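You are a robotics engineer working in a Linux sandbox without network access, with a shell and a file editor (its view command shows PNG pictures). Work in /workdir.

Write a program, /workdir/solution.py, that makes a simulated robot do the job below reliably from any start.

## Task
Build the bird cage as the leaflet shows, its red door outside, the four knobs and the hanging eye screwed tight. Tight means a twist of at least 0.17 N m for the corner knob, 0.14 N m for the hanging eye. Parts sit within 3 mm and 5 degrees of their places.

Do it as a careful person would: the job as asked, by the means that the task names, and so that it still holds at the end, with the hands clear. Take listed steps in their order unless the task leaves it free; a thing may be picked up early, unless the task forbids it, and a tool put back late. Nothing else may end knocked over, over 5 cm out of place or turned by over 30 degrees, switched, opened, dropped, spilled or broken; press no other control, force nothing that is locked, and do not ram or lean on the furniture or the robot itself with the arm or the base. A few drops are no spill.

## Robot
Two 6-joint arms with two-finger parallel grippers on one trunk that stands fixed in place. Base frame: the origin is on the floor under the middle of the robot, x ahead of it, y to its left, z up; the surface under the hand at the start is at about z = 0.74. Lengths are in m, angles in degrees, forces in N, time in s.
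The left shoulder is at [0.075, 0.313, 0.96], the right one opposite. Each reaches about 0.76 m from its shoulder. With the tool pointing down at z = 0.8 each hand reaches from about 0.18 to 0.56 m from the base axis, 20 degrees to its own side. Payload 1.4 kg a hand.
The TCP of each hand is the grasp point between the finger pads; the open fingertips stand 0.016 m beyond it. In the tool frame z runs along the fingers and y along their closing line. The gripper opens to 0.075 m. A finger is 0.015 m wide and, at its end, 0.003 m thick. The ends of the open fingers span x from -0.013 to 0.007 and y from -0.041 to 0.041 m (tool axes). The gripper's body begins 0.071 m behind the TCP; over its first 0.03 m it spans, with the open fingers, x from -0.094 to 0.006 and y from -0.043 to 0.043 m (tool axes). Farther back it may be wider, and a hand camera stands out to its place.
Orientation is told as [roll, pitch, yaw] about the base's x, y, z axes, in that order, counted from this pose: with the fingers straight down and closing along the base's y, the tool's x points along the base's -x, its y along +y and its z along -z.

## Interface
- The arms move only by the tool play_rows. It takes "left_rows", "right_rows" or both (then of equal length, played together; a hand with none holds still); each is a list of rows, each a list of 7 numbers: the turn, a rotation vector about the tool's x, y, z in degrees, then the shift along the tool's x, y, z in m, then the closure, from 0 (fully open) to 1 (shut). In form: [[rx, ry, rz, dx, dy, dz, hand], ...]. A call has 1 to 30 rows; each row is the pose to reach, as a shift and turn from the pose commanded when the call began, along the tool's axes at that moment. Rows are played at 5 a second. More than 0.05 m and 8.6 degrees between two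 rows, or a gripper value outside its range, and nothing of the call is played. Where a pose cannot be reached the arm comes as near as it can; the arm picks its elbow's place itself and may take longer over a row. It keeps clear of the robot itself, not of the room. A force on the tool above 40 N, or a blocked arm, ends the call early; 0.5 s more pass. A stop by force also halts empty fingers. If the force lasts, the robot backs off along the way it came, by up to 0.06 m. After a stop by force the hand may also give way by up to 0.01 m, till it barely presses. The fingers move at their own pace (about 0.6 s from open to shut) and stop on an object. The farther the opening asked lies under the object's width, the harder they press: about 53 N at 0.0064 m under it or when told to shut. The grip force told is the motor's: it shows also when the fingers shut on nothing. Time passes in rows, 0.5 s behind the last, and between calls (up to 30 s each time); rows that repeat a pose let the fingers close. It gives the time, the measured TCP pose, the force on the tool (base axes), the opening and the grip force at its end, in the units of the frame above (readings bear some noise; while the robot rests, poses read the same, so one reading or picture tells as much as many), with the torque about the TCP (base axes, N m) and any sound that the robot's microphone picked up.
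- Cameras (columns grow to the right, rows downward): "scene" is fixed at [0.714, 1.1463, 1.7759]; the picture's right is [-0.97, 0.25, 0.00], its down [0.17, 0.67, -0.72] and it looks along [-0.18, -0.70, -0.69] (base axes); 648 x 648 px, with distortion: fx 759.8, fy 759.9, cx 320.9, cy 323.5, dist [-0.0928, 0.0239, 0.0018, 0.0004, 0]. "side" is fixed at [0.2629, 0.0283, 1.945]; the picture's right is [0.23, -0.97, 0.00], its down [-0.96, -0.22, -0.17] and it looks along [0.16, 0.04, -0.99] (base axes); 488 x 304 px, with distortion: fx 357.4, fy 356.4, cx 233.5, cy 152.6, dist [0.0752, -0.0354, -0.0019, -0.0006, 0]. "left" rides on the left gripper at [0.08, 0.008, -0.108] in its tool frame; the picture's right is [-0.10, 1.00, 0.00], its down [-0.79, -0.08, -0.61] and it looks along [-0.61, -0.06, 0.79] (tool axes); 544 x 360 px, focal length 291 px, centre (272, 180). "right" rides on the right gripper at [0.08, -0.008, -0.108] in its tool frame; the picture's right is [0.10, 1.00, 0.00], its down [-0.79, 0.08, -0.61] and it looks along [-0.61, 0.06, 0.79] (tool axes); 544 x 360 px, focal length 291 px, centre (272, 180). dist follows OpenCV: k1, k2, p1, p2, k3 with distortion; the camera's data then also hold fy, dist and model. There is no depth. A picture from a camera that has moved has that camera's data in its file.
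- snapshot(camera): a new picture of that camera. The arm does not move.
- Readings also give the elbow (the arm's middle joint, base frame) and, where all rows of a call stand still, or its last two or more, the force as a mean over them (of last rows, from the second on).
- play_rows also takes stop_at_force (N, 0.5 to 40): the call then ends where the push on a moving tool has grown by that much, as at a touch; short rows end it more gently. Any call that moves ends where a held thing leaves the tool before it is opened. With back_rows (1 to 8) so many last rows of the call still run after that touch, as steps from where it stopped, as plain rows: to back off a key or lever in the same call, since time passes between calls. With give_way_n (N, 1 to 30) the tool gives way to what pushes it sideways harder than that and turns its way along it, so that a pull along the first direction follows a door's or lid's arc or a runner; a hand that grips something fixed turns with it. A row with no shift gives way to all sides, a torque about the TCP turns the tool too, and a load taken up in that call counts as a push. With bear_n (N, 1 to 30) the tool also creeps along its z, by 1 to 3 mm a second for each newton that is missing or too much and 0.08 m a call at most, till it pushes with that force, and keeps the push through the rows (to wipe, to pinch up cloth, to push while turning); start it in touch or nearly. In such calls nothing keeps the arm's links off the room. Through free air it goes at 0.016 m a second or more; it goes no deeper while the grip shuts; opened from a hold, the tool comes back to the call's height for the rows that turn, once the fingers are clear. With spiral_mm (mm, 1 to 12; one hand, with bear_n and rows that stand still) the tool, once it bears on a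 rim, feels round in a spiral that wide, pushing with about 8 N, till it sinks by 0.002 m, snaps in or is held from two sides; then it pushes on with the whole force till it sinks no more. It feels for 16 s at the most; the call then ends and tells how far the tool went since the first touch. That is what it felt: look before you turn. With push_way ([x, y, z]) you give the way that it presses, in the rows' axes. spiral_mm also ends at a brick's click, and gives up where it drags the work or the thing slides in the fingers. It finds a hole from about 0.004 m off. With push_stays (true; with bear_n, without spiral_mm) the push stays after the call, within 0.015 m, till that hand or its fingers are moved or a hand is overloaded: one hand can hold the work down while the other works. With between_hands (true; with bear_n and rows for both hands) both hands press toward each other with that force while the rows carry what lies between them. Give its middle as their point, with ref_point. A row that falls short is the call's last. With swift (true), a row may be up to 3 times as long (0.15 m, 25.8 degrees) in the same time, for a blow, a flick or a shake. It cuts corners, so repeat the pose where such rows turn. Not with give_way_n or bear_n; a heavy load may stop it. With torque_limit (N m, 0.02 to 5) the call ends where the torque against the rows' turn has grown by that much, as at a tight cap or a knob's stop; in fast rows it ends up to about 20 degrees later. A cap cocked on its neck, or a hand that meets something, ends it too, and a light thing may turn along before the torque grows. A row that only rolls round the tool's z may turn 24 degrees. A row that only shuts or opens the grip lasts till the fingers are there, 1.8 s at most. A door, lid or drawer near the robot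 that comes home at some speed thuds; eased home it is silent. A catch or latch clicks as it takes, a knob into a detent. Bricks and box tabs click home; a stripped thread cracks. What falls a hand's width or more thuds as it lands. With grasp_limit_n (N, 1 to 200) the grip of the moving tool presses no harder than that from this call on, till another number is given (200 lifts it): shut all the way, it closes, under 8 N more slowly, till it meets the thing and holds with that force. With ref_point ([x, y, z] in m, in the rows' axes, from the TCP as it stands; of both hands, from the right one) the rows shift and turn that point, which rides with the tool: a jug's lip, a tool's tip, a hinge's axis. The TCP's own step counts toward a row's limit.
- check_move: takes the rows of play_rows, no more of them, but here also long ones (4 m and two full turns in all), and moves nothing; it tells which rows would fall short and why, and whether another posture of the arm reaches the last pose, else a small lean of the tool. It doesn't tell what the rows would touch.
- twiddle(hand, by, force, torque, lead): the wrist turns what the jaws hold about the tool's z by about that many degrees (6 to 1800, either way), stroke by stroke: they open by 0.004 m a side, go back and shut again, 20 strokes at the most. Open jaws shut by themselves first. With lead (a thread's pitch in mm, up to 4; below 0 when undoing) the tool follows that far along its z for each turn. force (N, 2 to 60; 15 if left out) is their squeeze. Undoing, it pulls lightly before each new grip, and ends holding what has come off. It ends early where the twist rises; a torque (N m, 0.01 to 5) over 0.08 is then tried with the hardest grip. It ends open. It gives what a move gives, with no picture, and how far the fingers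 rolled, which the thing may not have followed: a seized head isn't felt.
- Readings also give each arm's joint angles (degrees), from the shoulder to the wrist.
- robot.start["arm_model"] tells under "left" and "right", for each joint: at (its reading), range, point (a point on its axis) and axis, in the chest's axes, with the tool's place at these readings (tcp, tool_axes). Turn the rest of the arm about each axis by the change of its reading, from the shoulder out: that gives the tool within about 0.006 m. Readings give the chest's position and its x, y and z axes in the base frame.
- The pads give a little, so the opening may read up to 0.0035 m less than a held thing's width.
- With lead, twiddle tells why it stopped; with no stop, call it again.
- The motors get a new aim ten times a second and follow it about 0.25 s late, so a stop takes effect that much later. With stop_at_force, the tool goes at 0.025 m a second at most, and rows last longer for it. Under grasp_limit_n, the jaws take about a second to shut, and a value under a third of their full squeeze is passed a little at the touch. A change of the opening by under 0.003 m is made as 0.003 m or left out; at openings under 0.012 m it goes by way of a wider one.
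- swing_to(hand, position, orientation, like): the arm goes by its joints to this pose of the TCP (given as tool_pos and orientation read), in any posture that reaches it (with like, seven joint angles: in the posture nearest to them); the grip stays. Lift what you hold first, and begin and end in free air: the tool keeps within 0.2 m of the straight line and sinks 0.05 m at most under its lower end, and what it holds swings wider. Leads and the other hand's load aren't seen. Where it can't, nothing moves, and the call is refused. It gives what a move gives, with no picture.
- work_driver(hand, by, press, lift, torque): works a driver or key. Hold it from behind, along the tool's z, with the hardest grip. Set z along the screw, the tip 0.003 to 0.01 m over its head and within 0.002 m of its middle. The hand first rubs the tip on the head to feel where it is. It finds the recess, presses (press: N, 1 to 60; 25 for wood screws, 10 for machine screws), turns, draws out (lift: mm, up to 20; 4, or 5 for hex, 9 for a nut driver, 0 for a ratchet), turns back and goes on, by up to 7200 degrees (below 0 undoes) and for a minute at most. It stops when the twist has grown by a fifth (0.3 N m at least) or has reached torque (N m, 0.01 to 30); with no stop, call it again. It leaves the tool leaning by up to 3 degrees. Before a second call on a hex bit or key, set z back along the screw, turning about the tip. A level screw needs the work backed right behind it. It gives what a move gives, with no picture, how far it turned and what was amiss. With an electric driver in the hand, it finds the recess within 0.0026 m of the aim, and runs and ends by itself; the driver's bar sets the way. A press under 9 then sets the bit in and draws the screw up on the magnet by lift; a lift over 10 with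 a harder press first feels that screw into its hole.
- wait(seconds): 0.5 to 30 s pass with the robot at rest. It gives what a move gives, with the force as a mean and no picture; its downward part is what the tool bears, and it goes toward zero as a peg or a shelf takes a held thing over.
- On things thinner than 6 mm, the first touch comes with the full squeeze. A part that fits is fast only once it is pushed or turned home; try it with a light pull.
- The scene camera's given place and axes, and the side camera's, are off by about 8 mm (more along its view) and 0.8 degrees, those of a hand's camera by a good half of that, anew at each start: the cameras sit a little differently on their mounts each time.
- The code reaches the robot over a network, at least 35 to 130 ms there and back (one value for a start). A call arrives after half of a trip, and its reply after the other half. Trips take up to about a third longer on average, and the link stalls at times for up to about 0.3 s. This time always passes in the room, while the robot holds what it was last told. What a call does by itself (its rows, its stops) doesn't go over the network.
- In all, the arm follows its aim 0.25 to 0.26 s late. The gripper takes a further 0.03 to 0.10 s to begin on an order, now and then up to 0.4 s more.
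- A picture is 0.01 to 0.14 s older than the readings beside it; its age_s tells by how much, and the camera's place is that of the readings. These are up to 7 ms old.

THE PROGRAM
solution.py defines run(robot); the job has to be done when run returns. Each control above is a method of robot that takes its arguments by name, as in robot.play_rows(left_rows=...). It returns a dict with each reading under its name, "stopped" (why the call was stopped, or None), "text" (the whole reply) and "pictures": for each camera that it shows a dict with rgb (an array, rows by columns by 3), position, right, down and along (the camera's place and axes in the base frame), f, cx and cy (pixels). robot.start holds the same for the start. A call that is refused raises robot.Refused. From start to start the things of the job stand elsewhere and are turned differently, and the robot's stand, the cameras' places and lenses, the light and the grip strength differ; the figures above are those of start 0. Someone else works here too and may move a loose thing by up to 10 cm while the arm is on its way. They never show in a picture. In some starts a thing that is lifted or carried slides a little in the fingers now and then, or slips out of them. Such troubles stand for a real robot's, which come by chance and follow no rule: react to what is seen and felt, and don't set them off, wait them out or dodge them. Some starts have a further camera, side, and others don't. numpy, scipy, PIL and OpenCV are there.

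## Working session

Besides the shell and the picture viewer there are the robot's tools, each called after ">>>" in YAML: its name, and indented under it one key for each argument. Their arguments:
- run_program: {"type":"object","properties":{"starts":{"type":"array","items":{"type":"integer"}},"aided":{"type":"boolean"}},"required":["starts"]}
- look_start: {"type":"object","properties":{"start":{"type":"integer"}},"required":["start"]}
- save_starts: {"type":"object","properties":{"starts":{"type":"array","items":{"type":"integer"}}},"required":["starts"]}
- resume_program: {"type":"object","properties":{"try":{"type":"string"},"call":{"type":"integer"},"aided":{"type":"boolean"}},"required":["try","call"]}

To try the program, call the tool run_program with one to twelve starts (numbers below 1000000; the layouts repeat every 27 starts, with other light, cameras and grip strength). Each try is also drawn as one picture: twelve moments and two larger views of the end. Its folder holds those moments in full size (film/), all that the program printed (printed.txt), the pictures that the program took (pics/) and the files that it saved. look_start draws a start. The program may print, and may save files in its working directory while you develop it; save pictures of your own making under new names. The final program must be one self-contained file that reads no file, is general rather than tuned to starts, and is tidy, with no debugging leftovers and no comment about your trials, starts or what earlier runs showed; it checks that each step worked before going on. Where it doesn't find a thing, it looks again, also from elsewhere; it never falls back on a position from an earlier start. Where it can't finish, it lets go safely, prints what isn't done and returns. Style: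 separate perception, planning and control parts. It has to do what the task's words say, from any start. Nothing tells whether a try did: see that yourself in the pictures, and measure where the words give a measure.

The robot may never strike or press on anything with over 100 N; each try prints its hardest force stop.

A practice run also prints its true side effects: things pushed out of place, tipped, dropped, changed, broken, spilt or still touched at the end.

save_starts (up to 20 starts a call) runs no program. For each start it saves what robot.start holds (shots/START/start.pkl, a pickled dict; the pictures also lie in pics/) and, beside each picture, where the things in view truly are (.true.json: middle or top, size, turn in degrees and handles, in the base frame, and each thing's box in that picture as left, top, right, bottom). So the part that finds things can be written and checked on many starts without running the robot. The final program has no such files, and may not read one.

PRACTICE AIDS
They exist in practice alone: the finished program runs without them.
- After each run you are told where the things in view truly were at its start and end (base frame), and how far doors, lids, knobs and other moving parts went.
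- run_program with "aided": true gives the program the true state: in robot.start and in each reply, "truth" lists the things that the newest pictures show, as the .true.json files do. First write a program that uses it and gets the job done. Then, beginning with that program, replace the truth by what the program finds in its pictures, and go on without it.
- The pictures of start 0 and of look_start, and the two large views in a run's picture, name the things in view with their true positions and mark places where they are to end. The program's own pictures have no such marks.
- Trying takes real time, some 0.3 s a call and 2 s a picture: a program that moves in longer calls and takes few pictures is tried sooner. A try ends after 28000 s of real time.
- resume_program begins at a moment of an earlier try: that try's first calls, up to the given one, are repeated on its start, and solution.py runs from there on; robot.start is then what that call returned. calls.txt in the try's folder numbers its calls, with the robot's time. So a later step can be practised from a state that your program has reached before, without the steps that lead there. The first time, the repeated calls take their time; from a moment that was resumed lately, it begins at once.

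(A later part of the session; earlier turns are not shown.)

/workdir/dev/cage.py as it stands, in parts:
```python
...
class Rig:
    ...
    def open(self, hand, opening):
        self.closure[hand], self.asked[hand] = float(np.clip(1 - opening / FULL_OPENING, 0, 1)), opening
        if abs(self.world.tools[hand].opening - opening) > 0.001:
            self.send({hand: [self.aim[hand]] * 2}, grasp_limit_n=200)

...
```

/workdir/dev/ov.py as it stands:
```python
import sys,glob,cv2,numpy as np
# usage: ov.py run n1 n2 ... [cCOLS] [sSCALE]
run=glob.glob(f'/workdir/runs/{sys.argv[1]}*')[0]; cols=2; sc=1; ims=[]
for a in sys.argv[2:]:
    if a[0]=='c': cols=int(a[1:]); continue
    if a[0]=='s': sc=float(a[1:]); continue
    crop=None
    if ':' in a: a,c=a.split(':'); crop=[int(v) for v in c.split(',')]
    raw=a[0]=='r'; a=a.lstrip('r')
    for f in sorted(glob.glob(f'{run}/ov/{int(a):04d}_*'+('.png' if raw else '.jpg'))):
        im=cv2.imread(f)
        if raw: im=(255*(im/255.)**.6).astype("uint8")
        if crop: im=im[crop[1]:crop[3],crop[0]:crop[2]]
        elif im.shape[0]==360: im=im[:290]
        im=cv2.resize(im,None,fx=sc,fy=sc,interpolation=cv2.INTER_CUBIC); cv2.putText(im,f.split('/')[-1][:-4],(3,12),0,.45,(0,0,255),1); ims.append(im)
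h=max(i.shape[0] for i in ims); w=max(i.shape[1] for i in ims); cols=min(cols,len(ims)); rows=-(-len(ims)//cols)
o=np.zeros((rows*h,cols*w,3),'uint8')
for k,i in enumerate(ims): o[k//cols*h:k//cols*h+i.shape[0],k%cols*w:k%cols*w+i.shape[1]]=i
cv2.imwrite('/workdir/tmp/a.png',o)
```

View /workdir/tmp/a.png

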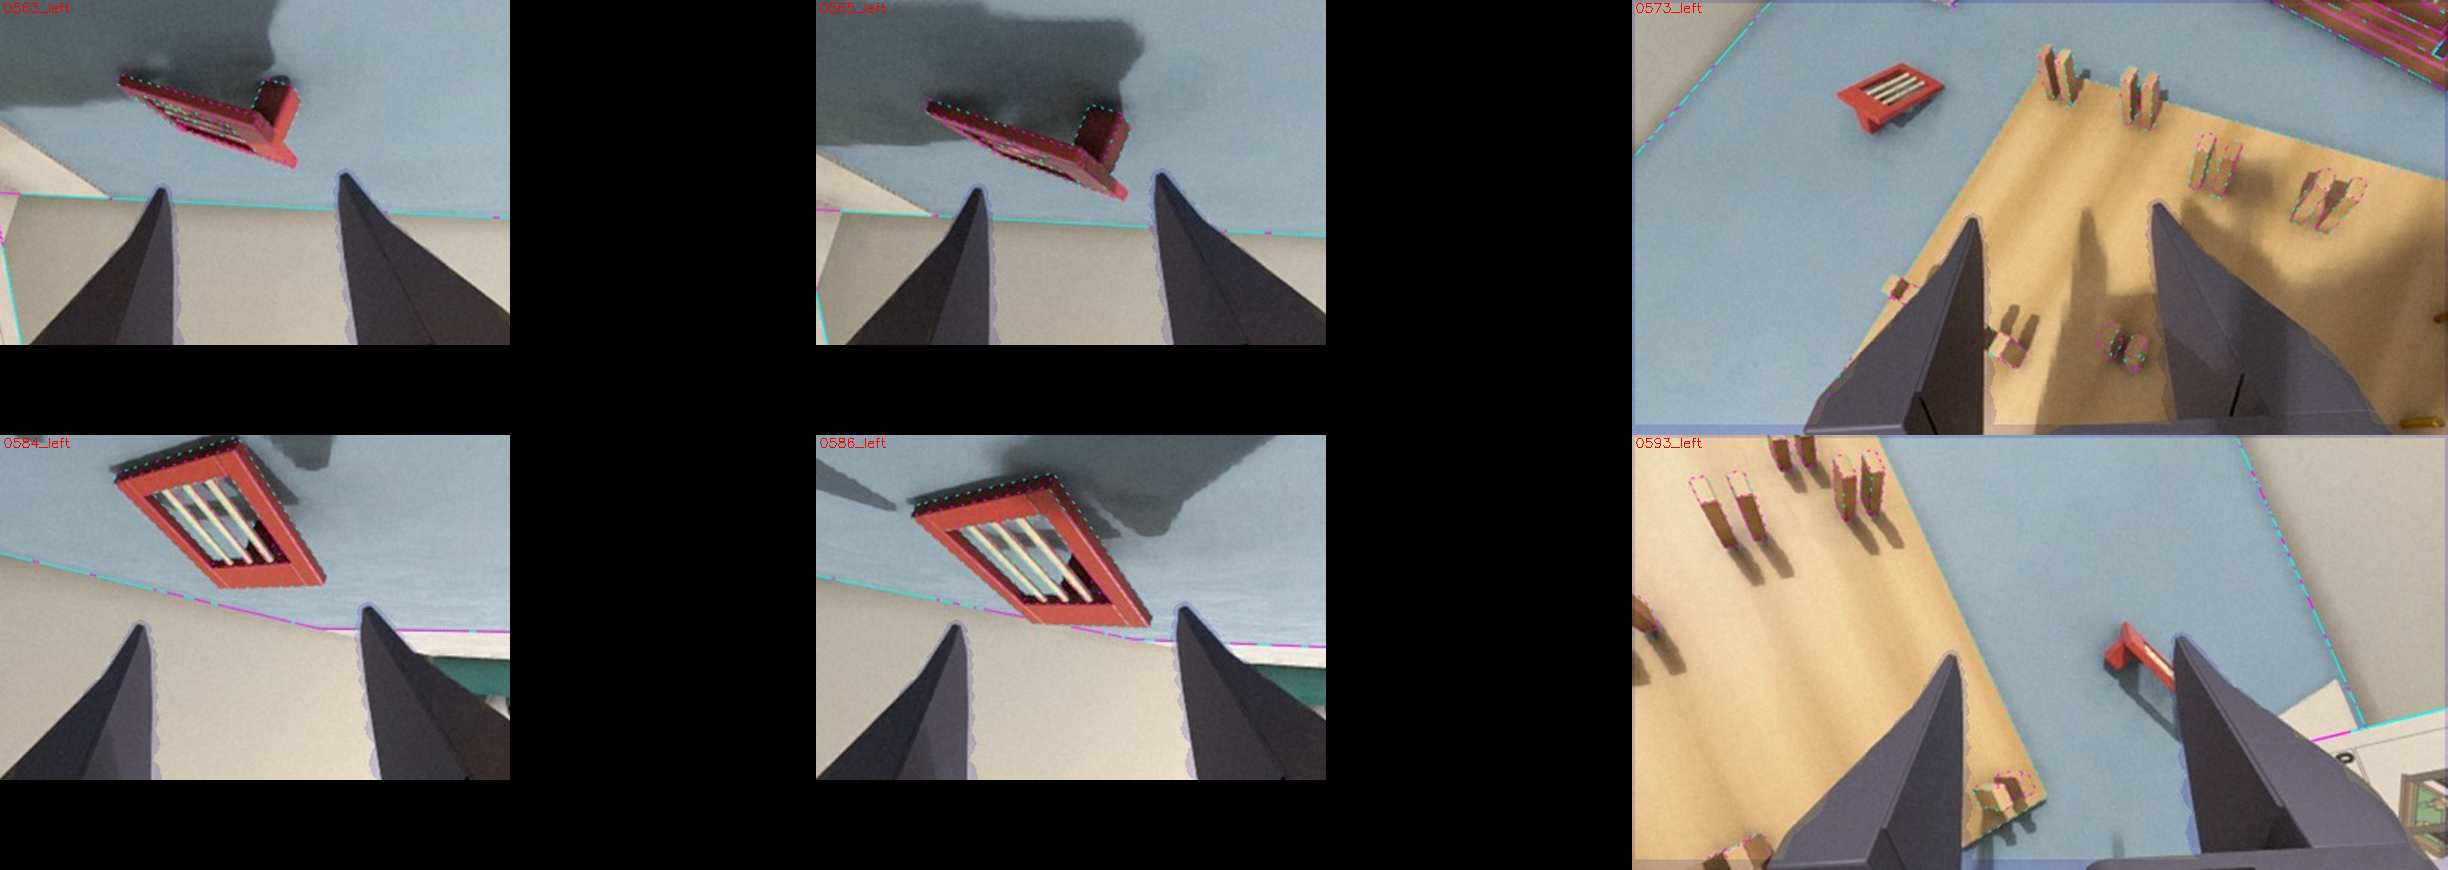

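```bash
cd /workdir/dev; for n in 573 574 575 585 586 587; do grep -A8 -E "^#$n " ../runs/040_start69/trace.txt | grep -E "^#|left_tool_pos|left_orient|left_contact" | cut -c1-70 | tr '\n' ' '; echo; done; for n in 603 604 605; do grep -A8 -E "^#$n " ../runs/040_start78/trace.txt | grep -E "^#|left_tool_pos|left_orient|left_contact" | cut -c1-70 | tr '\n' ' '; echo; done; ./L 040_start69 150 | tail -32 | grep -v "TROUBLE there\|NONE"; echo; ./L 040_start85 170 | grep -v "score\|align" | head -120
```

```text
#573 play_rows {'left_rows': 6} left_tool_pos: [0.735, 0.4652, 0.7709] left_orientation: [-49.2, -1.3, 117.0] left_contact_force: [-7.1, -2.3, 1.6] 
#574 play_rows {'left_rows': 30} left_tool_pos: [0.6997, 0.4267, 0.7911] left_orientation: [-48.6, -1.5, 116.8] left_contact_force: [5.4, 1.2, -2.9] 
#575 play_rows {'left_rows': 2} left_tool_pos: [0.6994, 0.4263, 0.7914] left_orientation: [-48.5, -1.5, 116.8] left_contact_force: [5.2, 1.0, -1.0] 
#585 snapshot {'camera': 'left'} #586 play_rows {'left_rows': 6} left_tool_pos: [0.712, 0.4504, 0.7645] left_orientation: [42.3, -20.7, -73.1] left_contact_force: [-8.2, -0.7, 2.2] 
#586 play_rows {'left_rows': 6} left_tool_pos: [0.712, 0.4504, 0.7645] left_orientation: [42.3, -20.7, -73.1] left_contact_force: [-8.2, -0.7, 2.2] 
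#587 play_rows {'left_rows': 30} left_tool_pos: [0.691, 0.4134, 0.7821] left_orientation: [40.4, -20.1, -72.2] left_contact_force: [0.3, 0.2, -2.2] 
#603 play_rows {'left_rows': 6} left_tool_pos: [0.736, 0.3807, 0.7646] left_orientation: [-42.0, 3.2, 105.0] left_contact_force: [-14.1, -3.0, 2.9] 
#604 play_rows {'left_rows': 30} left_tool_pos: [0.6787, 0.354, 0.7761] left_orientation: [-41.5, 3.3, 105.4] left_contact_force: [4.9, 0.5, -2.5] 
#605 play_rows {'left_rows': 4} left_tool_pos: [0.6772, 0.3534, 0.7839] left_orientation: [-41.0, 3.2, 105.4] left_contact_force: [2.5, 0.4, -2.3] 
[619]    retry 1 door 0.15 0.13
[619]    score door 2.8 [716. 447. 752.] 90
[619]    retry 1 door 0.15 0.17
[619] TROUBLE the door is not where it was
[634]    score door 8.5 [713. 458. 744.] 69
[634] found door [712.9  458.22 744.49] [726.37 451.68 745.38] 69
[634] route door 22.2 l[0,-10,33]p44>table
[636]    retry 1 door 0.14 0.14
[636]    retry 1 door 0.14 0
[636] TROUBLE the door is not where it was
[650]    score door 13.0 [714. 460. 744.] 69
[650] found door [713.87 460.   744.49] [712.9  458.22 744.49] 69
[650] route door 24.1 l[0,-10,33]p41>table
[656] MOVED door [712. 442. 754.] 161.0 90 from estimate 19
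[659]    retry 1 door 0.26 0.61
[659] raked [-11.48 -27.72  -0.  ] [-7.8 -23.1 13.0 | -25.9 -22.9 -1.4]
[659] CHECKPOINT door 1528s 1488r 247c 416M 243m
[660] END

[56] CHECKPOINT survey 196s 354r 57c 289M 170m
[56] site [0.4 0. ] ['knob 3', 'knob 4', 'tray', 'roof']
[56] route knob 2 2.3 r[0,0,9]p21>table
[63] at [-0.4 1.3 -0.4 | -0.4 0.0 -0.1] -0.5
[65]     right 0.29 TRUTH?
[65] hold [-0.6 0.6 1.1 | -2.3 1.5 -2.3]
[67]     right 0.5 TRUTH?
[67] hold [-0.5 -0.0 0.5 | 0.2 0.4 0.1]
[71]    retry 1 knob 2 0.3 0.34
[71]    retry 1 knob 2 0.3 0.35
[71] CHECKPOINT knob 2 251s 417r 65c 289M 169m
[71] route knob 3 5.9 r[0,0,9]p15>table
[78] at [-1.5 0.4 -0.4 | 0.1 -0.2 -0.1] 0.3
[80]     right 0.39 TRUTH?
[80] hold [0.4 0.0 0.1 | -0.1 1.0 -0.4]
[82]     right 0.43 TRUTH?
[82] hold [0.4 -0.1 -0.1 | 0.4 0.0 0.4]
[86] CHECKPOINT knob 3 285s 475r 74c 289M 169m
[86] route knob 4 14.1 l[0,0,9]p33>air r[0,0,9]p12>table
[94] at [0.3 0.8 0.1 | -0.2 0.1 0.2] -0.5
[96]     left 0.39 TRUTH?
[96] hold [0.4 -0.1 0.6 | -0.4 2.1 0.8]
[99]     left 0.37 TRUTH?
[99] hold [0.2 -0.1 0.1 | 0.0 1.2 0.3]
[107] at [-1.5 -1.2 -0.4 | 0.1 -0.4 -0.1] -0.5
[114]     right 0.48 TRUTH?
[114] hold [0.5 0.2 0.1 | -0.8 -1.8 -0.0]
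[118] CHECKPOINT knob 4 373s 588r 91c 303M 197m
[118] TROUBLE there is no way to set the tray aside
[119] TROUBLE there is no way to set the tray aside
[119] route roof 0.8 r[0,0,47]p45>table
[126] at [-0.3 -0.4 -0.6 | -0.1 0.2 -0.2] 0.5
[128]     right 0.68 ERR [ 2.8 -0.7  0.3] tilt e2.2 t2 yaw e-2.5 t-3 true [ -31.6 -274.1   50. ]
[128] hold [0.1 -0.1 0.3 | 0.1 -0.1 0.2]
[130]     right 0.62 ERR [ 2.7 -1.5  0.4] tilt e2.1 t2 yaw e31.6 t31 true [ -28.5 -301.2   63. ]
[130] hold [0.2 -0.0 -0.4 | -0.0 0.1 -0.1]
[134] CHECKPOINT roof 405s 617r 95c 303M 175m
[134] route tray 1.3 l[28,22,19]p45>seat
[142] at [-0.2 0.5 -0.1 | -0.1 -0.0 0.2] -1.5
[144]     left 0.45 ERR [ 0.8 -3.5  0.5] tilt e2.4 t2 yaw e-2.3 t-2 true [-270.6 -240.7   30. ]
[144] hold [-0.4 -0.1 -0.5 | 0.6 -0.0 0.0]
[145] STOPPED stopped in row 7 (left hand): the held thing left the tool; the commanded pose is now the measured one
[145] TROUBLE the left arm was stopped: stopped in row 7 (left hand): the held thing left the tool; the commanded pose is now the measured one
[147] MOVED tray [ 342. -125.  753.] -82.0 0 from estimate 9000
[163] found tray [ 337.37 -124.73  753.  ] [ 361.51 -119.98  804.91] 0
[163] route tray 1.5 l[-28,-22,19]p45>seat
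[170] at [-0.6 -0.2 -0.8 | 0.2 0.3 0.3] -2.5
[172]     left 0.4 ERR [ 2.1 -3.6  0.7] tilt e1.8 t2 yaw e5.6 t6 true [-238.2 -200.8   31. ]
[172] hold [1.0 0.2 -1.1 | 1.4 -0.6 0.3]
[175]     left 0.43 ERR [1.9 1.  0.8] tilt e1.4 t2 yaw e0.9 t1 true [ -4.    0.1 222. ]
[175] hold [-0.3 -0.3 0.1 | -1.0 0.4 -0.4]
[175] CHECKPOINT over 523s 709r 108c 303M 206m
[176] STOPPED stopped in row 14 (left hand): the held thing left the tool; the commanded pose is now the measured one
[176] TROUBLE the left arm was stopped: stopped in row 14 (left hand): the held thing left the tool; the commanded pose is now the measured one
[177] MOVED tray [563.  94. 776.] 2.0 0 from estimate 9000
[190] found tray [566.12  86.52 767.9 ] [567.28  92.05 836.24] 0
[190] CHECKPOINT tray 564s 743r 114c 303M 206m
[190] carriage 4.0084938861422525 0.03075505767907713
[215] base [-0.4 -10.3 -0.0 | 0.0 -0.0 2.1] ERR [-0. -0.  0.] tilt e0.0 t0 yaw e-0.0 t0 true [ 0.  0. 98.]
[215] CHECKPOINT base 615s 772r 116c 303M 206m
[215] route tray 0.8 l[28,22,19]p45>seat
[216] MOVED base [404.  -7. 838.] -108.0 0 from estimate 6
[216] MOVED tray [397. -12. 776.] 73.0 0 from estimate 24
[219] MOVED tray [399. -14. 776.] 72.0 0 from estimate 21
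[222] MOVED tray [397. -25. 776.] 73.0 0 from estimate 14
[222] at [-1.2 -0.4 -0.9 | 0.1 -0.2 -0.1] -3.3
[223] STOPPED stopped in row 16 (left hand): the held thing left the tool; the commanded pose is now the measured one
[223] TROUBLE the left arm was stopped: stopped in row 16 (left hand): the held thing left the tool; the commanded pose is now the measured one
[225] MOVED tray [376.  -2. 776.] 87.0 0 from estimate 9000
[236] ANCHOR right [-2.16 -0.65 -1.02  0.87 -1.91 -1.58]
[244] found tray [399.59  -9.38 768.02] [407.11 -31.01 879.63] 0
[244] CHECKPOINT tray 692s 813r 125c 303M 215m
[244] route cup 1 1.7 r[0,0,21]p45>seat
[251] at [1.2 -0.5 0.9 | 0.1 0.2 -0.0] -1.1
[253]     right 0.72 ERR [ 1.4 -2.6  0.1] tilt e2.1 t1 yaw e13.7 t-31 true [338.4 256.1  42. ]
[253] hold [-0.8 -0.0 0.3 | 0.2 -0.1 -0.3]
[256]     right 0.52 ERR [-0.3  0.9  0. ] tilt e0.4 t2 yaw e0.4 t-45 true [-59.6  28.   71. ]
[256] hold [-0.2 -0.1 0.6 | 0.1 0.0 -0.0]
[256] CHECKPOINT over 721s 828r 126c 303M 215m
[257] hover [-1.1 0.5 17.4 | 0.3 0.4 -0.2]
[257] views 105 [1.03 1.04 1.05 1.06 1.06]
[260]    retry 1 cup 1 0.17 0.19
[260]    retry 1 cup 1 0.17 0.19
[260]     left 0.17 ERR [-0.6  1.3 -0.1] tilt e0.3 t1 yaw e-0.0 t-45 true [-60.2  29.9  51. ]
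[261]     right 0.31 ERR [-0.6  1.3  0. ] tilt e0.8 t1 yaw e-0.6 t-45 true [-60.2  29.9  51. ]
[261]   doubt 1.11
[261] views 123 [0.93 0.94 0.94 0.94 0.95]
[263]    retry 1 cup 1 0.24 0.27
[263]    retry 1 cup 1 0.24 0.3
[263]     left 0.24 ERR [-0.7  1.  -0. ] tilt e1.1 t1 yaw e-0.3 t-45 true [-60.2  29.9  51. ]
[264]     right 0.3 ERR [-0.7  1.  -0. ] tilt e1.2 t1 yaw e-0.3 t-45 true [-60.2  29.9  51. ]
[264]   doubt 1.01
[264] views 129 [0.86 0.86 0.86 0.87 0.88]
[266]     left 0.33 ERR [-0.6  1.  -0.3] tilt e1.3 t1 yaw e-0.3 t-45 true [-60.2  29.9  51. ]
[267]     right 0.33 ERR [-0.6  1.  -0.2] tilt e1.4 t1 yaw e-0.5 t-45 true [-60.2  29.9  51. ]
[267]   doubt 0.93
[267]   seen [-0.7 -0.5 16.8 | -1.4 -0.2 -0.5]
[268] MOVED tray [373.  -2. 776.] 89.0 0 from estimate 31
[268] down [1.3 -1.5 1.1 | -0.2 -0.4 -0.0]
[269]     left 0.36 ERR [ 0.2  1.1 -0.1] tilt e1.0 t1 yaw e-0.1 t-45 true [-58.6  28.3  35. ]
[270]     right 0.27 ERR [-0.2  0.8 -0.1] tilt e1.2 t1 yaw e0.3 t-45 true [-58.6  28.3  35. ]
[270]   seen [1.4 -2.2 0.9 | -1.1 -0.5 0.3]
[271] bottom [0.7 -0.4 -0.3 | -0.3 -0.1 0.1] [0.9, -0.5, 2.2]
[272]     left 0.3 ERR [ 0.2  0.9 -0.3] tilt e0.9 t1 yaw e0.2 t-45 true [-59.2  30.2  34. ]
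[273]     right 0.39 ERR [ 0.2  0.8 -0.4] tilt e0.7 t1 yaw e0.4 t-45 true [-59.2  30.2  34. ]
[273]   seen [1.0 -0.2 -0.4 | -0.6 -0.2 0.4]
[275] MOVED tray [369.  -1. 776.] 91.0 0 from estimate 33
[277]   judge [array([0.3 , 0.21])]
[277]   left [0.0 0.5 -0.0 | -0.1 -0.3 0.0] ERR [-1.8  1.   4. ] tilt e0.3 t0 yaw e0.0 t-45 true [-58.3  30.5  30. ]
[277] CHECKPOINT cup 1 753s 862r 131c 333M 231m
[277] route cup 2 0.8 r[0,0,21]p0>seat
[285] at [1.4 0.0 1.3 | 0.0 0.2 0.1] -0.9
[287]     right 0.55 ERR [-0.3 -1.  -0.6] tilt e1.0 t0 yaw e15.3 t-15 true [320.7   3.3  45. ]
[287] hold [-0.8 0.3 0.4 | -1.1 -1.1 -0.0]
[289]     right 0.33 ERR [-1.   0.6 -0.5] tilt e0.2 t1 yaw e44.9 t14 true [ 61.4 -33.7  72. ]
[289] hold [-0.1 0.1 0.0 | -0.2 -0.0 -0.1]
[289] CHECKPOINT over 782s 879r 133c 333M 231m
[290] hover [0.9 -0.5 16.0 | 0.0 0.1 -0.0]
[290] views 111 [0.94 0.96 0.98 1.   1.  ]
[292]     left 0.65 ERR [-1.1  0.1  0.9] tilt e0.2 t1 yaw e44.8 t14 true [ 62.1 -32.4  50. ]
```

```bash
cd /workdir/dev; for d in ../runs/040*; do echo "== $(basename $d)"; grep -E 'TROUBLE|STOPPED|REFUSED|NOTE|Error|found|MOVED' $d/log.txt | grep -v "no way\|torque\|arm was stopped: stopped" | sed -E 's/the //g; s/; commanded pose is now measured one//; s/TROUBLE/!!/; s/ +/ /g' | cut -c1-100 | head -14 | tr '\n' ';'; echo; done
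```

```text
== 040_start54
[184] MOVED base [399. 19. 838.] 71.0 0 from estimate 4;[575] STOPPED stopped in row 13 (right hand): held thing left tool;[578] MOVED doorway [355. 25. 919.] -139.0 74 from estimate 9000;[581] MOVED doorway [264. 46. 739.] 147.0 86 from estimate 9000;[581] NOTE heard thud;[582] MOVED doorway [260. 59. 680.] 14.0 92 from estimate 9000;[583] MOVED doorway [267. 117. 35.] 168.0 106 from estimate 9000;[583] NOTE heard thud;[612] MOVED doorway [270. 118. 34.] 168.0 105 from estimate 9000;[647] MOVED doorway [273. 119. 33.] 168.0 105 from estimate 9000;[672] MOVED doorway [276. 120. 28.] 169.0 98 from estimate 9000;[684] !! doorway is not to be seen;[782] !! doorway is not to be seen;[876] !! doorway is not to be seen;
== 040_start56
[159] MOVED base [392. -8. 838.] -111.0 0 from estimate 4;[406] MOVED post [291. -77. 835.] -112.0 0 from estimate 21;
== 040_start65
[62] !! knob 1 is not as it was thought to be;[165] MOVED base [410. -2. 838.] -108.0 0 from estimate 6;[177] !! right hand missed knob 1;[766] MOVED base [413. -1. 838.] -108.0 0 from estimate 7;[820] MOVED base [416. 0. 838.] -109.0 0 from estimate 5;[1029] found knob 1 [722.8 16.66 752. ] [698.4 1.33 751.77] 90;[1065] STOPPED stopped in row 4 (left hand): held thing left tool;[1083] found knob 1 [715.07 24.68 755.05] [694.18 40.69 757.87] 0;
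== 040_start68
[131] MOVED base [393. 19. 838.] -111.0 0 from estimate 1;[567] MOVED door [714. 293. 751.] 172.0 83 from estimate 17;[568] MOVED door [713. 290. 745.] 173.0 69 from estimate 18;[568] !! left hand missed door;[581] found door [711.7 291.8 744.49] [708.82 307.42 744.5 ] 69;[588] MOVED door [714. 259. 753.] -154.0 89 from estimate 35;[589] !! left hand missed door;[680] !! door is not to be seen;[774] !! door is not to be seen;[871] !! door is not to be seen;[966] !! door is not to be seen;[1066] !! door is not to be seen;
== 040_start69
[187] MOVED base [392. -5. 838.] 70.0 0 from estimate 2;[574] MOVED door [718. 444. 745.] 142.0 69 from estimate 26;[598] MOVED door [715. 455. 754.] 151.0 90 from estimate 18;[601] !! door is not where it was;[612] found door [719.18 462.47 744.49] [708.75 468.13 744.77] 69;[619] !! door is not where it was;[634] found door [712.9 458.22 744.49] [726.37 451.68 745.38] 69;[636] !! door is not where it was;[650] found door [713.87 460. 744.49] [712.9 458.22 744.49] 69;[656] MOVED door [712. 442. 754.] 161.0 90 from estimate 19;
== 040_start71
[61] !! knob 2 is not as it was thought to be;[182] MOVED base [393. -2. 838.] -109.0 0 from estimate 2;
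== 040_start74
[176] MOVED base [393. 11. 838.] -109.0 0 from estimate 5;[1164] !! eye does not go in;[1229] !! eye does not go in;[1234] found base [390.47 7.82 838. ] [389.87 8.09 837.74] 0;[1315] STOPPED stopped in row 14 (right hand): held thing left tool;[1325] STOPPED stopped in row 23 (right hand): held thing left tool;
== 040_start78
[147] MOVED base [400. 5. 838.] -109.0 0 from estimate 10;[604] MOVED door [695. 358. 754.] -163.0 90 from estimate 50;[608] !! door is not where it was;[617] found door [691.4 347.87 752.05] [685.46 352.18 743.91] 90;
== 040_start79
[107] MOVED tray [ 367. -127. 753.] -91.0 0 from estimate 32;[108] !! tray is not as it was thought to be;[162] MOVED base [392. -1. 838.] -112.0 0 from estimate 2;[206] found knob 4 [305.8 185.05 752. ] [305.38 185.18 753.06] 90;[561] MOVED door [750. 372. 749.] -171.0 79 from estimate 12;[562] MOVED door [751. 370. 745.] -170.0 69 from estimate 13;[562] !! left hand missed door;[572] found door [752.29 370.09 744.49] [746.42 382.59 744.27] 69;[580] MOVED door [688. 374. 745.] -163.0 69 from estimate 65;[593] MOVED door [693. 366. 753.] -179.0 86 from estimate 13;[599] MOVED base [398. -14. 838.] -113.0 0 from estimate 13;[599] MOVED tray [398. -13. 768.] -113.0 0 from estimate 12;[599] MOVED short [437. 78. 838.] 158.0 0 from estimate 14;[599] MOVED long [463. -42. 838.] -113.0 0 from estimate 14;
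== 040_start80
[160] MOVED base [399. -9. 838.] 70.0 0 from estimate 5;[161] MOVED cup [ 523. -379. 755.] -47.0 0 from estimate 65;[162] !! cup 1 is not as it was thought to be;[548] MOVED door [605. 660. 751.] 32.0 87 from estimate 19;[549] MOVED door [604. 661. 745.] 32.0 69 from estimate 18;[549] !! left hand missed door;[563] found door [598.76 662.58 744.49] [594.77 645.7 744.1 ] 69;[570] MOVED door [609. 672. 751.] 8.0 86 from estimate 14;[571] MOVED door [609. 678. 745.] 8.0 69 from estimate 18;[571] !! left hand missed door;[580] found door [603.45 679.21 744.49] [599.74 663.04 744.57] 69;[587] MOVED door [619. 699. 747.] -20.0 72 from estimate 25;[588] !! left hand missed door;[600] found door [616.28 700.93 744.49] [602.58 679.71 744.2 ] 69;
== 040_start85
[145] STOPPED stopped in row 7 (left hand): held thing left tool;[147] MOVED tray [ 342. -125. 753.] -82.0 0 from estimate 9000;[163] found tray [ 337.37 -124.73 753. ] [ 361.51 -119.98 804.91] 0;[176] STOPPED stopped in row 14 (left hand): held thing left tool;[177] MOVED tray [563. 94. 776.] 2.0 0 from estimate 9000;[190] found tray [566.12 86.52 767.9 ] [567.28 92.05 836.24] 0;[216] MOVED base [404. -7. 838.] -108.0 0 from estimate 6;[216] MOVED tray [397. -12. 776.] 73.0 0 from estimate 24;[219] MOVED tray [399. -14. 776.] 72.0 0 from estimate 21;[222] MOVED tray [397. -25. 776.] 73.0 0 from estimate 14;[223] STOPPED stopped in row 16 (left hand): held thing left tool;[225] MOVED tray [376. -2. 776.] 87.0 0 from estimate 9000;[244] found tray [399.59 -9.38 768.02] [407.11 -31.01 879.63] 0;[268] MOVED tray [373. -2. 776.] 89.0 0 from estimate 31;
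== 040_start88
[130] MOVED base [388. -2. 838.] -111.0 0 from estimate 4;[570] MOVED door [671. 384. 755.] 28.0 91 from estimate 19;[571] MOVED door [667. 389. 750.] 23.0 78 from estimate 22;[571] !! left hand missed door;[572] MOVED door [665. 389. 745.] 20.0 69 from estimate 9000;[585] found door [669.91 391.79 744.49] [685.63 379.24 744.49] 69;
```

```bash
cd /workdir/dev; ./L 040_start54 150 | awk '/CHECKPOINT long/{n++} n>=1' | head -50
```

```text
[529] CHECKPOINT long 1210s 1112r 132c 355M 243m
[529] route doorway 7.4 l[0,0,104]p60>air r[0,0,144]p45>seat
[536] at [0.2 1.4 0.1 | -0.1 0.1 0.1] -0.9
[538]     left 0.41 ERR [-0.8 -1.5 -0.7] tilt e89.7 t90 yaw e17.9 t17 true [-408.9  -62.5   81. ]
[538] hold [0.0 -0.3 0.2 | -0.4 0.1 0.2]
[540]     left 0.57 ERR [-0.7  1.3  0.3] tilt e54.6 t55 yaw e21.7 t21 true [-91.3 114.5 341. ]
[540] hold [0.0 0.0 0.1 | 0.0 0.1 -0.0]
[548] at [0.1 0.7 0.4 | -0.1 -0.1 0.1] -1.1
[554]     right 0.37 ERR [-0.7  2.   8.7] tilt e1.7 t1 yaw e-0.6 t0 true [  3.  -76.2 281. ]
[554] hold [0.2 1.5 -2.6 | -0.2 1.2 0.6]
[554] CHECKPOINT over 1272s 1145r 134c 355M 244m
[555] hover [-11.6 0.0 172.8 | 0.5 2.4 0.2]
[555] views 79 [0.52 0.53 0.53 0.54 0.54]
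[558]    poor False 17 0.3
[560]    poor True 17 0.29
[560]    retry 17 leaflet 5.0 5.64
[560]    retry 1 doorway 0.11 0.51
[560]     left 0.51 ERR [ 1.2  2.2 -0. ] tilt e4.6 t5 yaw e0.3 t0 true [  1.1 -76.8 264. ]
[561]     right 0.44 ERR [0.1 1.5 0.4] tilt e4.5 t5 yaw e0.3 t0 true [  2.  -76.5 264. ]
[561]   doubt 0.54
[561]   seen [7.9 0.3 166.0 | 0.9 -4.4 0.4]
[562] down [-14.9 4.1 159.3 | 0.7 2.7 0.3]
[563]    retry 1 doorway 0.16 0.49
[563]     left 0.49 ERR [ 0.8  1.1 -0.3] tilt e7.7 t7 yaw e0.0 t0 true [  0.1 -74.  259. ]
[564]    align [1.5 -0.2 1.8 | -0.1 0.3 0.0] 1.23
[564]     right 0.41 ERR [0.8 0.7 0.5] tilt e7.5 t7 yaw e0.2 t0 true [  0.1 -74.  259. ]
[564]   seen [10.6 1.7 161.5 | 0.7 -7.5 0.2]
[565] hover [7.5 4.7 146.9 | -0.1 -1.6 -0.7]
[566]     left 0.27 ERR [-1.3  0.1 -0. ] tilt e1.8 t3 yaw e-0.9 t-1 true [  7.6 -68.2 246. ]
[566]   seen [8.7 6.2 147.3 | 0.1 -1.8 -0.9]
[567] down [-12.6 0.6 159.4 | 0.6 2.5 0.4]
[568]    retry 1 doorway 0.25 0.52
[568]     left 0.52 ERR [ 0.4  1.8 -0.4] tilt e7.4 t7 yaw e-0.0 t0 true [  2.  -76.5 260. ]
[569]     right 0.57 ERR [ 0.4  1.9 -0.9] tilt e7.5 t7 yaw e-0.1 t0 true [  2.  -76.5 260. ]
[569]   seen [12.3 -0.0 161.1 | 0.4 -7.5 -0.1]
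[570] hover [-6.9 1.2 163.3 | 1.0 1.2 0.1]
[571]    retry 1 doorway 0.16 0.5
[571]     left 0.5 ERR [ 0.4  1.1 -0.2] tilt e4.2 t4 yaw e0.2 t0 true [  3.3 -74.  265. ]
[571]   seen [9.0 2.9 166.4 | 1.2 -4.0 0.3]
[572] down [-2.1 1.9 146.3 | 0.4 0.4 -0.1]
[573]     left 0.47 ERR [ 0.9  1.8 -0.7] tilt e3.0 t3 yaw e-0.3 t0 true [  2.6 -72.1 247. ]
[574]     right 0.47 ERR [ 0.9  1.7 -0.8] tilt e3.0 t3 yaw e-0.4 t0 true [  2.6 -72.1 247. ]
[574]   seen [7.1 5.5 147.7 | 1.3 -2.7 -0.3]
[575] STOPPED stopped in row 13 (right hand): the held thing left the tool; the commanded pose is now the measured one
[575] TROUBLE the right arm was stopped: stopped in row 13 (right hand): the held thing left the tool; the commanded pose is now the measured one
[578] MOVED doorway [355.  25. 919.] -139.0 74 from estimate 9000
[581] MOVED doorway [264.  46. 739.] 147.0 86 from estimate 9000
[581] NOTE heard thud
[582] MOVED doorway [260.  59. 680.] 14.0 92 from estimate 9000
[583] MOVED doorway [267. 117.  35.] 168.0 106 from estimate 9000
```

```bash
cd /workdir/dev; python ov.py 040_start54 s1 c3 545 547 554 560 561 563 564 568 573; for n in 555 562 565 567; do grep -A22 -E "^#$n " ../runs/040_start54/trace.txt | grep -E "^#|right_tool_pos|right_joint|right_contact|right_wrist|reach" | cut -c1-90 | tr '\n' ' '; echo; done
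```

```text
#555 play_rows {'right_rows': 13} right_tool_pos: [0.338, 0.0374, 1.073] right_contact_force: [3.0, 2.5, 4.7] right_wrist_torque: [-0.13, 0.11, 0.02] right_joint angles: [45.0, 8.3, 0.0, 83.4, 45.3, 70.6, -19.4] #556 play_rows {'left_rows': 30} 
#562 play_rows {'right_rows': 18} right_tool_pos: [0.3434, 0.0406, 1.0657] right_contact_force: [2.5, 4.4, 6.3] right_wrist_torque: [-0.28, 0.15, -0.14] right_joint angles: [43.6, 3.7, 0.0, 94.6, 31.6, 67.6, -17.6] #563 snapshot {'camera': 'left'} 
#565 play_rows {'right_rows': 17} right_tool_pos: [0.3434, 0.0289, 1.0526] right_contact_force: [1.0, 0.2, 3.3] right_wrist_torque: [-0.27, 0.11, -0.03] right_joint angles: [41.1, -1.8, 0.0, 107.3, 18.6, 64.4, -15.4] #566 snapshot {'camera': 'left'} 
#567 play_rows {'right_rows': 20} right_tool_pos: [0.3413, 0.0407, 1.0643] right_contact_force: [1.1, 1.8, 4.7] right_wrist_torque: [-0.2, 0.11, -0.13] right_joint angles: [42.0, -2.6, 0.0, 108.7, 13.3, 63.4, -14.0] #568 snapshot {'camera': 'left'} 
```

View /workdir/tmp/a.png

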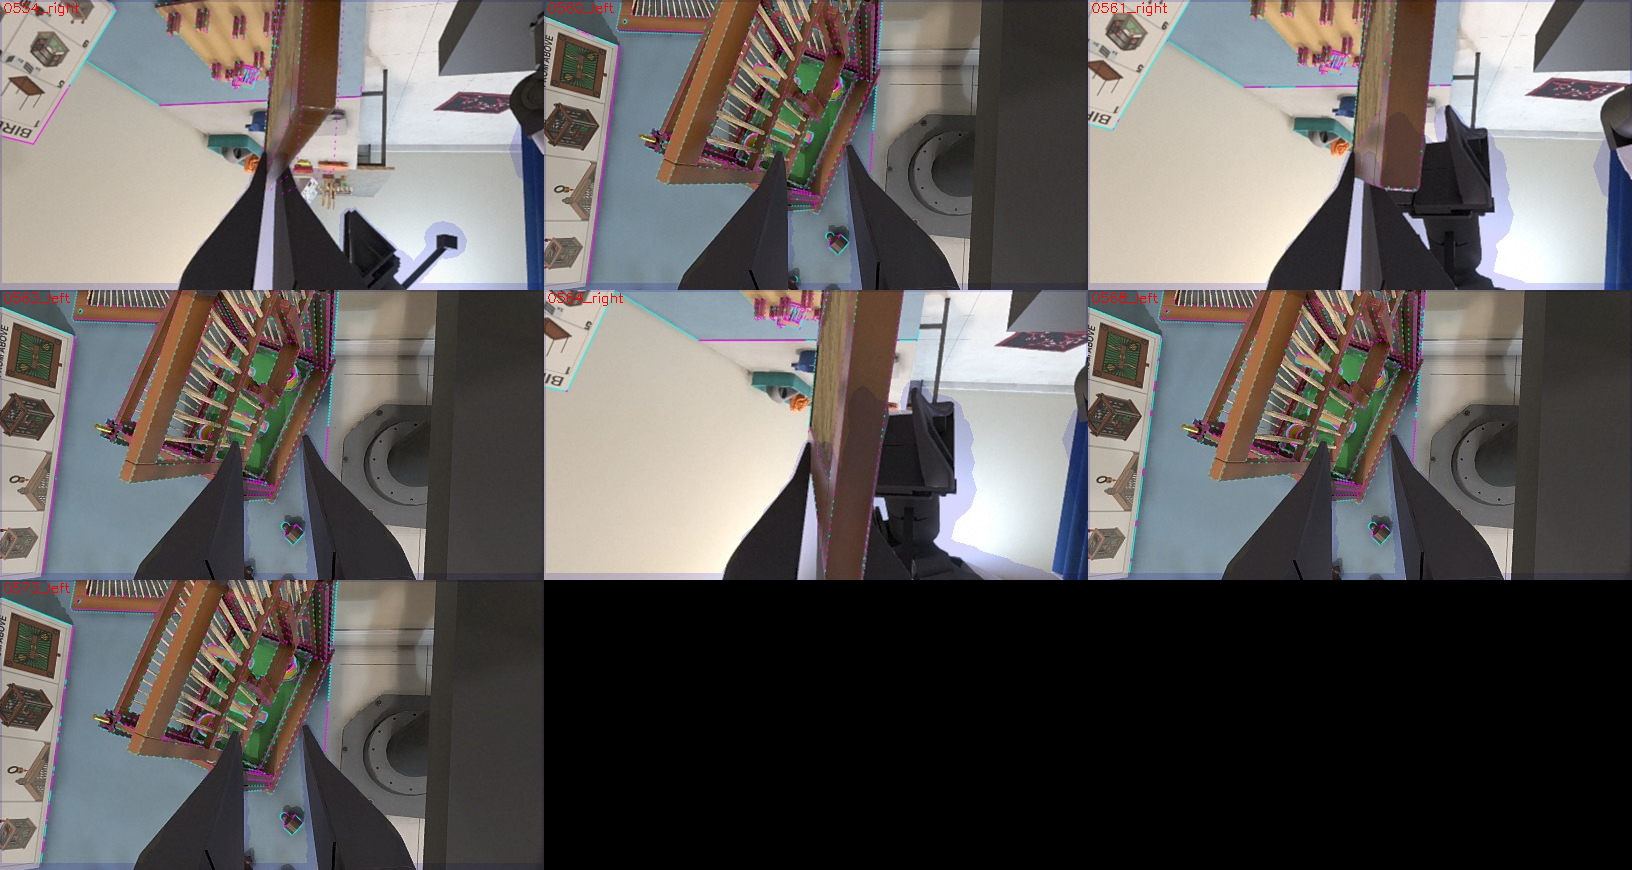

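```bash
cd /workdir/dev; cat > t.py <<'E'
import glob,re,numpy as np
num=lambda s:[float(x) for x in re.findall(r'-?\d+\.\d+',s)]
MOUTH={}
for d in sorted(glob.glob('/workdir/runs/03[5-8]*')+glob.glob('/workdir/runs/04*')):
    o=[];name='';n=0
    for l in open(d+'/log.txt'):
        if l.startswith('    see'): continue
        if '] route' in l: name=l.split('route ')[1].split()[0]; g=l.split()[-1]
        k=l.split(']')[0][1:]
        if '] at ' in l:
            n+=1
            if name=='tray': o.append(f"tray@{g} {num(l)[-1]}")
        if '] hold' in l:
            v=np.array(num(l))
            if abs(v[:3]).max()>3.5 or abs(v[3:]).max()>4.5: o.append(f'{k} {name} slide {v.round().astype(int).tolist()}'.replace(', ',','))
        if 'ERR' in l:
            v=np.array([float(x) for x in l.split('ERR [')[1].split(']')[0].split()])
            if abs(v[2])>4: o.append(f'{k} {name} errz {v[2]}')
        if 'left the tool' in l and 'STOPPED' in l: o.append(f'{k} {name} SLIP')
        if '] hover' in l:
            v=np.array(num(l))
            if abs(v[:2]).max()>6: o.append(f'{k} {name} hover {v[:3].round().astype(int).tolist()}'.replace(', ',','))
    if n: print(d[-11:],n,'; '.join(o)[:420])
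E
python t.py
```

```text
035_start27 4 116 knob slide [-5,0,-1,0,1,0]; tray@l[28,22,19]p45>seat -1.4
035_start28 4 tray@l[28,22,19]p45>seat -1.3
035_start29 5 112 base slide [-8,1,7,-2,-3,-2]; 114 base slide [12,0,-7,-1,7,-1]
035_start30 4 77 base slide [-8,3,8,-3,-2,-2]; tray@r[28,22,19]p30>seat -1.2
036_start27 24 tray@l[28,22,19]p45>seat -1.4; 336 post errz 14.2; 338 post errz 12.8; 343 post errz 14.0; 344 post errz 13.9; 346 post errz 12.8; 347 post errz 12.6; 349 post errz 12.8; 350 post errz 12.4; 353 post errz 11.6; 354 post errz 12.6; 356 post errz 12.1; 357 post errz 12.8; 359 post errz 12.4; 360 post errz 12.3; 364 post errz 10.5; 376 post errz 10.0; 378 post errz 10.2; 381 post errz 9.3; 382 post errz 9.4; 384 post er
036_start28 18 tray@l[-28,-22,19]p45>seat -1.5; 120 tray hover [-7,3,10]; 499 doorway SLIP
036_start29 33 tray@r[28,22,19]p30>seat -1.4; 206 tray slide [3,-2,-1,-2,-1,-5]; 225 tray errz 4.3; tray@l[-28,-22,19]p45>seat -2.6; 239 tray hover [-3,-8,11]; 386 post slide [4,0,-4,0,2,0]; 495 short errz 7.3; 495 short slide [-6,1,5,0,-3,0]; 497 short errz 7.1; 1530 eye SLIP; 1568 eye SLIP; 1600 eye SLIP; 1628 eye SLIP; 1661 eye SLIP; 1693 eye SLIP; 1726 eye SLIP; 1762 eye SLIP; 1795 eye SLIP; 1827 eye SLIP; 1861 eye SLIP
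036_start30 24 tray@r[-28,-22,19]p30>seat -1.5
038_start45 26 72 knob slide [0,1,0,-8,0,-12]; tray@r[-28,-22,19]p30>seat -1.6; 145 cup slide [6,0,0,0,5,0]; 507 long slide [4,0,-7,0,4,0]; 546 doorway slide [2,0,6,-3,-4,1]
038_start46 27 tray@r[-28,-22,19]p30>table -1.4; tray@r[-28,-22,19]p45>seat -1.4; 135 tray hover [8,-4,10]; 517 doorway slide [1,0,4,1,-2,0]
038_start47 30 tray@r[28,22,19]p30>seat -1.5; 633 door slide [0,0,4,0,-4,0]
038_start48 33 63 knob slide [-1,-1,0,3,-4,11]; tray@r[-28,-22,19]p30>seat -1.4; 581 doorway slide [2,-1,-5,0,2,0]; 1227 eye SLIP; 1236 eye SLIP
038_start49 3 
040_start54 19 tray@l[-28,-22,19]p45>seat -1.5; 196 cup slide [4,0,2,0,0,-1]; 554 doorway errz 8.7; 555 doorway hover [-12,0,173]; 565 doorway hover [8,5,147]; 570 doorway hover [-7,1,163]; 575 doorway SLIP
040_start56 29 64 knob slide [2,0,0,1,0,6]; tray@r[28,22,19]p30>seat -1.4; 331 post slide [4,-2,-5,2,2,1]; 387 post errz 23.7; 390 post errz 23.3; 394 post errz 22.4; 395 post errz 22.7; 397 post errz 22.4; 398 post errz 22.6; 401 post errz 20.5; 402 post errz 22.7; 404 post errz 19.1; 405 post errz 20.8
040_start65 28 75 knob slide [4,-3,-4,-2,0,-21]; tray@l[28,22,19]p45>seat -2.3; 126 tray hover [3,7,10]; 372 post slide [2,1,-4,1,2,2]; 457 short slide [-1,0,4,0,-1,0]; 1065 knob SLIP
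040_start68 21 80 knob slide [-1,1,-1,-3,1,-14]; 140 knob slide [0,0,-4,-1,3,-1]; tray@r[-28,-22,19]p30>seat -1.4; 161 tray hover [7,-3,12]
040_start69 20 76 knob slide [0,2,-1,-3,0,-9]; tray@l[28,22,19]p45>seat -2.4; 506 long slide [4,0,-8,0,4,0]
040_start71 27 73 knob slide [0,-1,0,4,10,-2]; tray@r[-28,-22,19]p45>seat -2.5; 318 post slide [5,-2,-6,3,3,1]
040_start74 32 66 knob slide [2,3,1,6,1,1]; 114 knob slide [0,3,0,-2,5,2]; tray@r[28,22,19]p30>seat -1.5; 192 tray hover [6,-2,14]; 413 post errz 4.9; 416 post errz 4.9; 417 post errz 4.9; 419 post errz 4.1; 631 door hover [-1,-6,55]; 655 roof slide [9,0,0,0,4,0]; 1315 eye SLIP; 1325 eye SLIP
040_start78 19 tray@r[-28,-22,19]p45>table -1.4; tray@r[28,22,19]p45>seat -2.2; 161 tray hover [6,-3,12]; 457 short slide [4,0,-2,0,2,0]; 490 short slide [0,0,4,0,-2,0]; 495 short slide [1,-1,-4,0,1,0]
040_start79 27 64 knob slide [1,2,1,-1,6,-1]; tray@l[28,22,19]p30>seat -1.4; 124 tray hover [2,7,11]; 596 door errz -5.2; 596 door slide [-20,-10,7,8,10,-14]; 598 door slide [5,-1,-13,6,29,-2]; 626 door errz -5.4; 632 door errz -4.1
040_start80 32 tray@l[-28,-22,19]p45>seat -1.6; 114 tray hover [-6,-9,9]; 1124 eye slide [-1,0,-1,-6,3,3]; 1127 eye slide [0,0,0,-5,-1,1]; 1266 eye SLIP; 1283 eye SLIP; 1292 eye SLIP
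040_start85 12 tray@l[28,22,19]p45>seat -1.5; 145 tray SLIP; tray@l[-28,-22,19]p45>seat -2.5; 176 tray SLIP; tray@l[28,22,19]p45>seat -3.3; 223 tray SLIP
040_start88 29 tray@r[-28,-22,19]p30>table -1.5; 139 knob slide [-1,0,-4,2,-6,10]; tray@r[-28,-22,19]p30>seat -1.5; 159 tray hover [7,-3,12]; 595 door slide [2,-13,-5,-12,3,-18]; 597 door slide [0,-4,-1,-4,1,-5]
```

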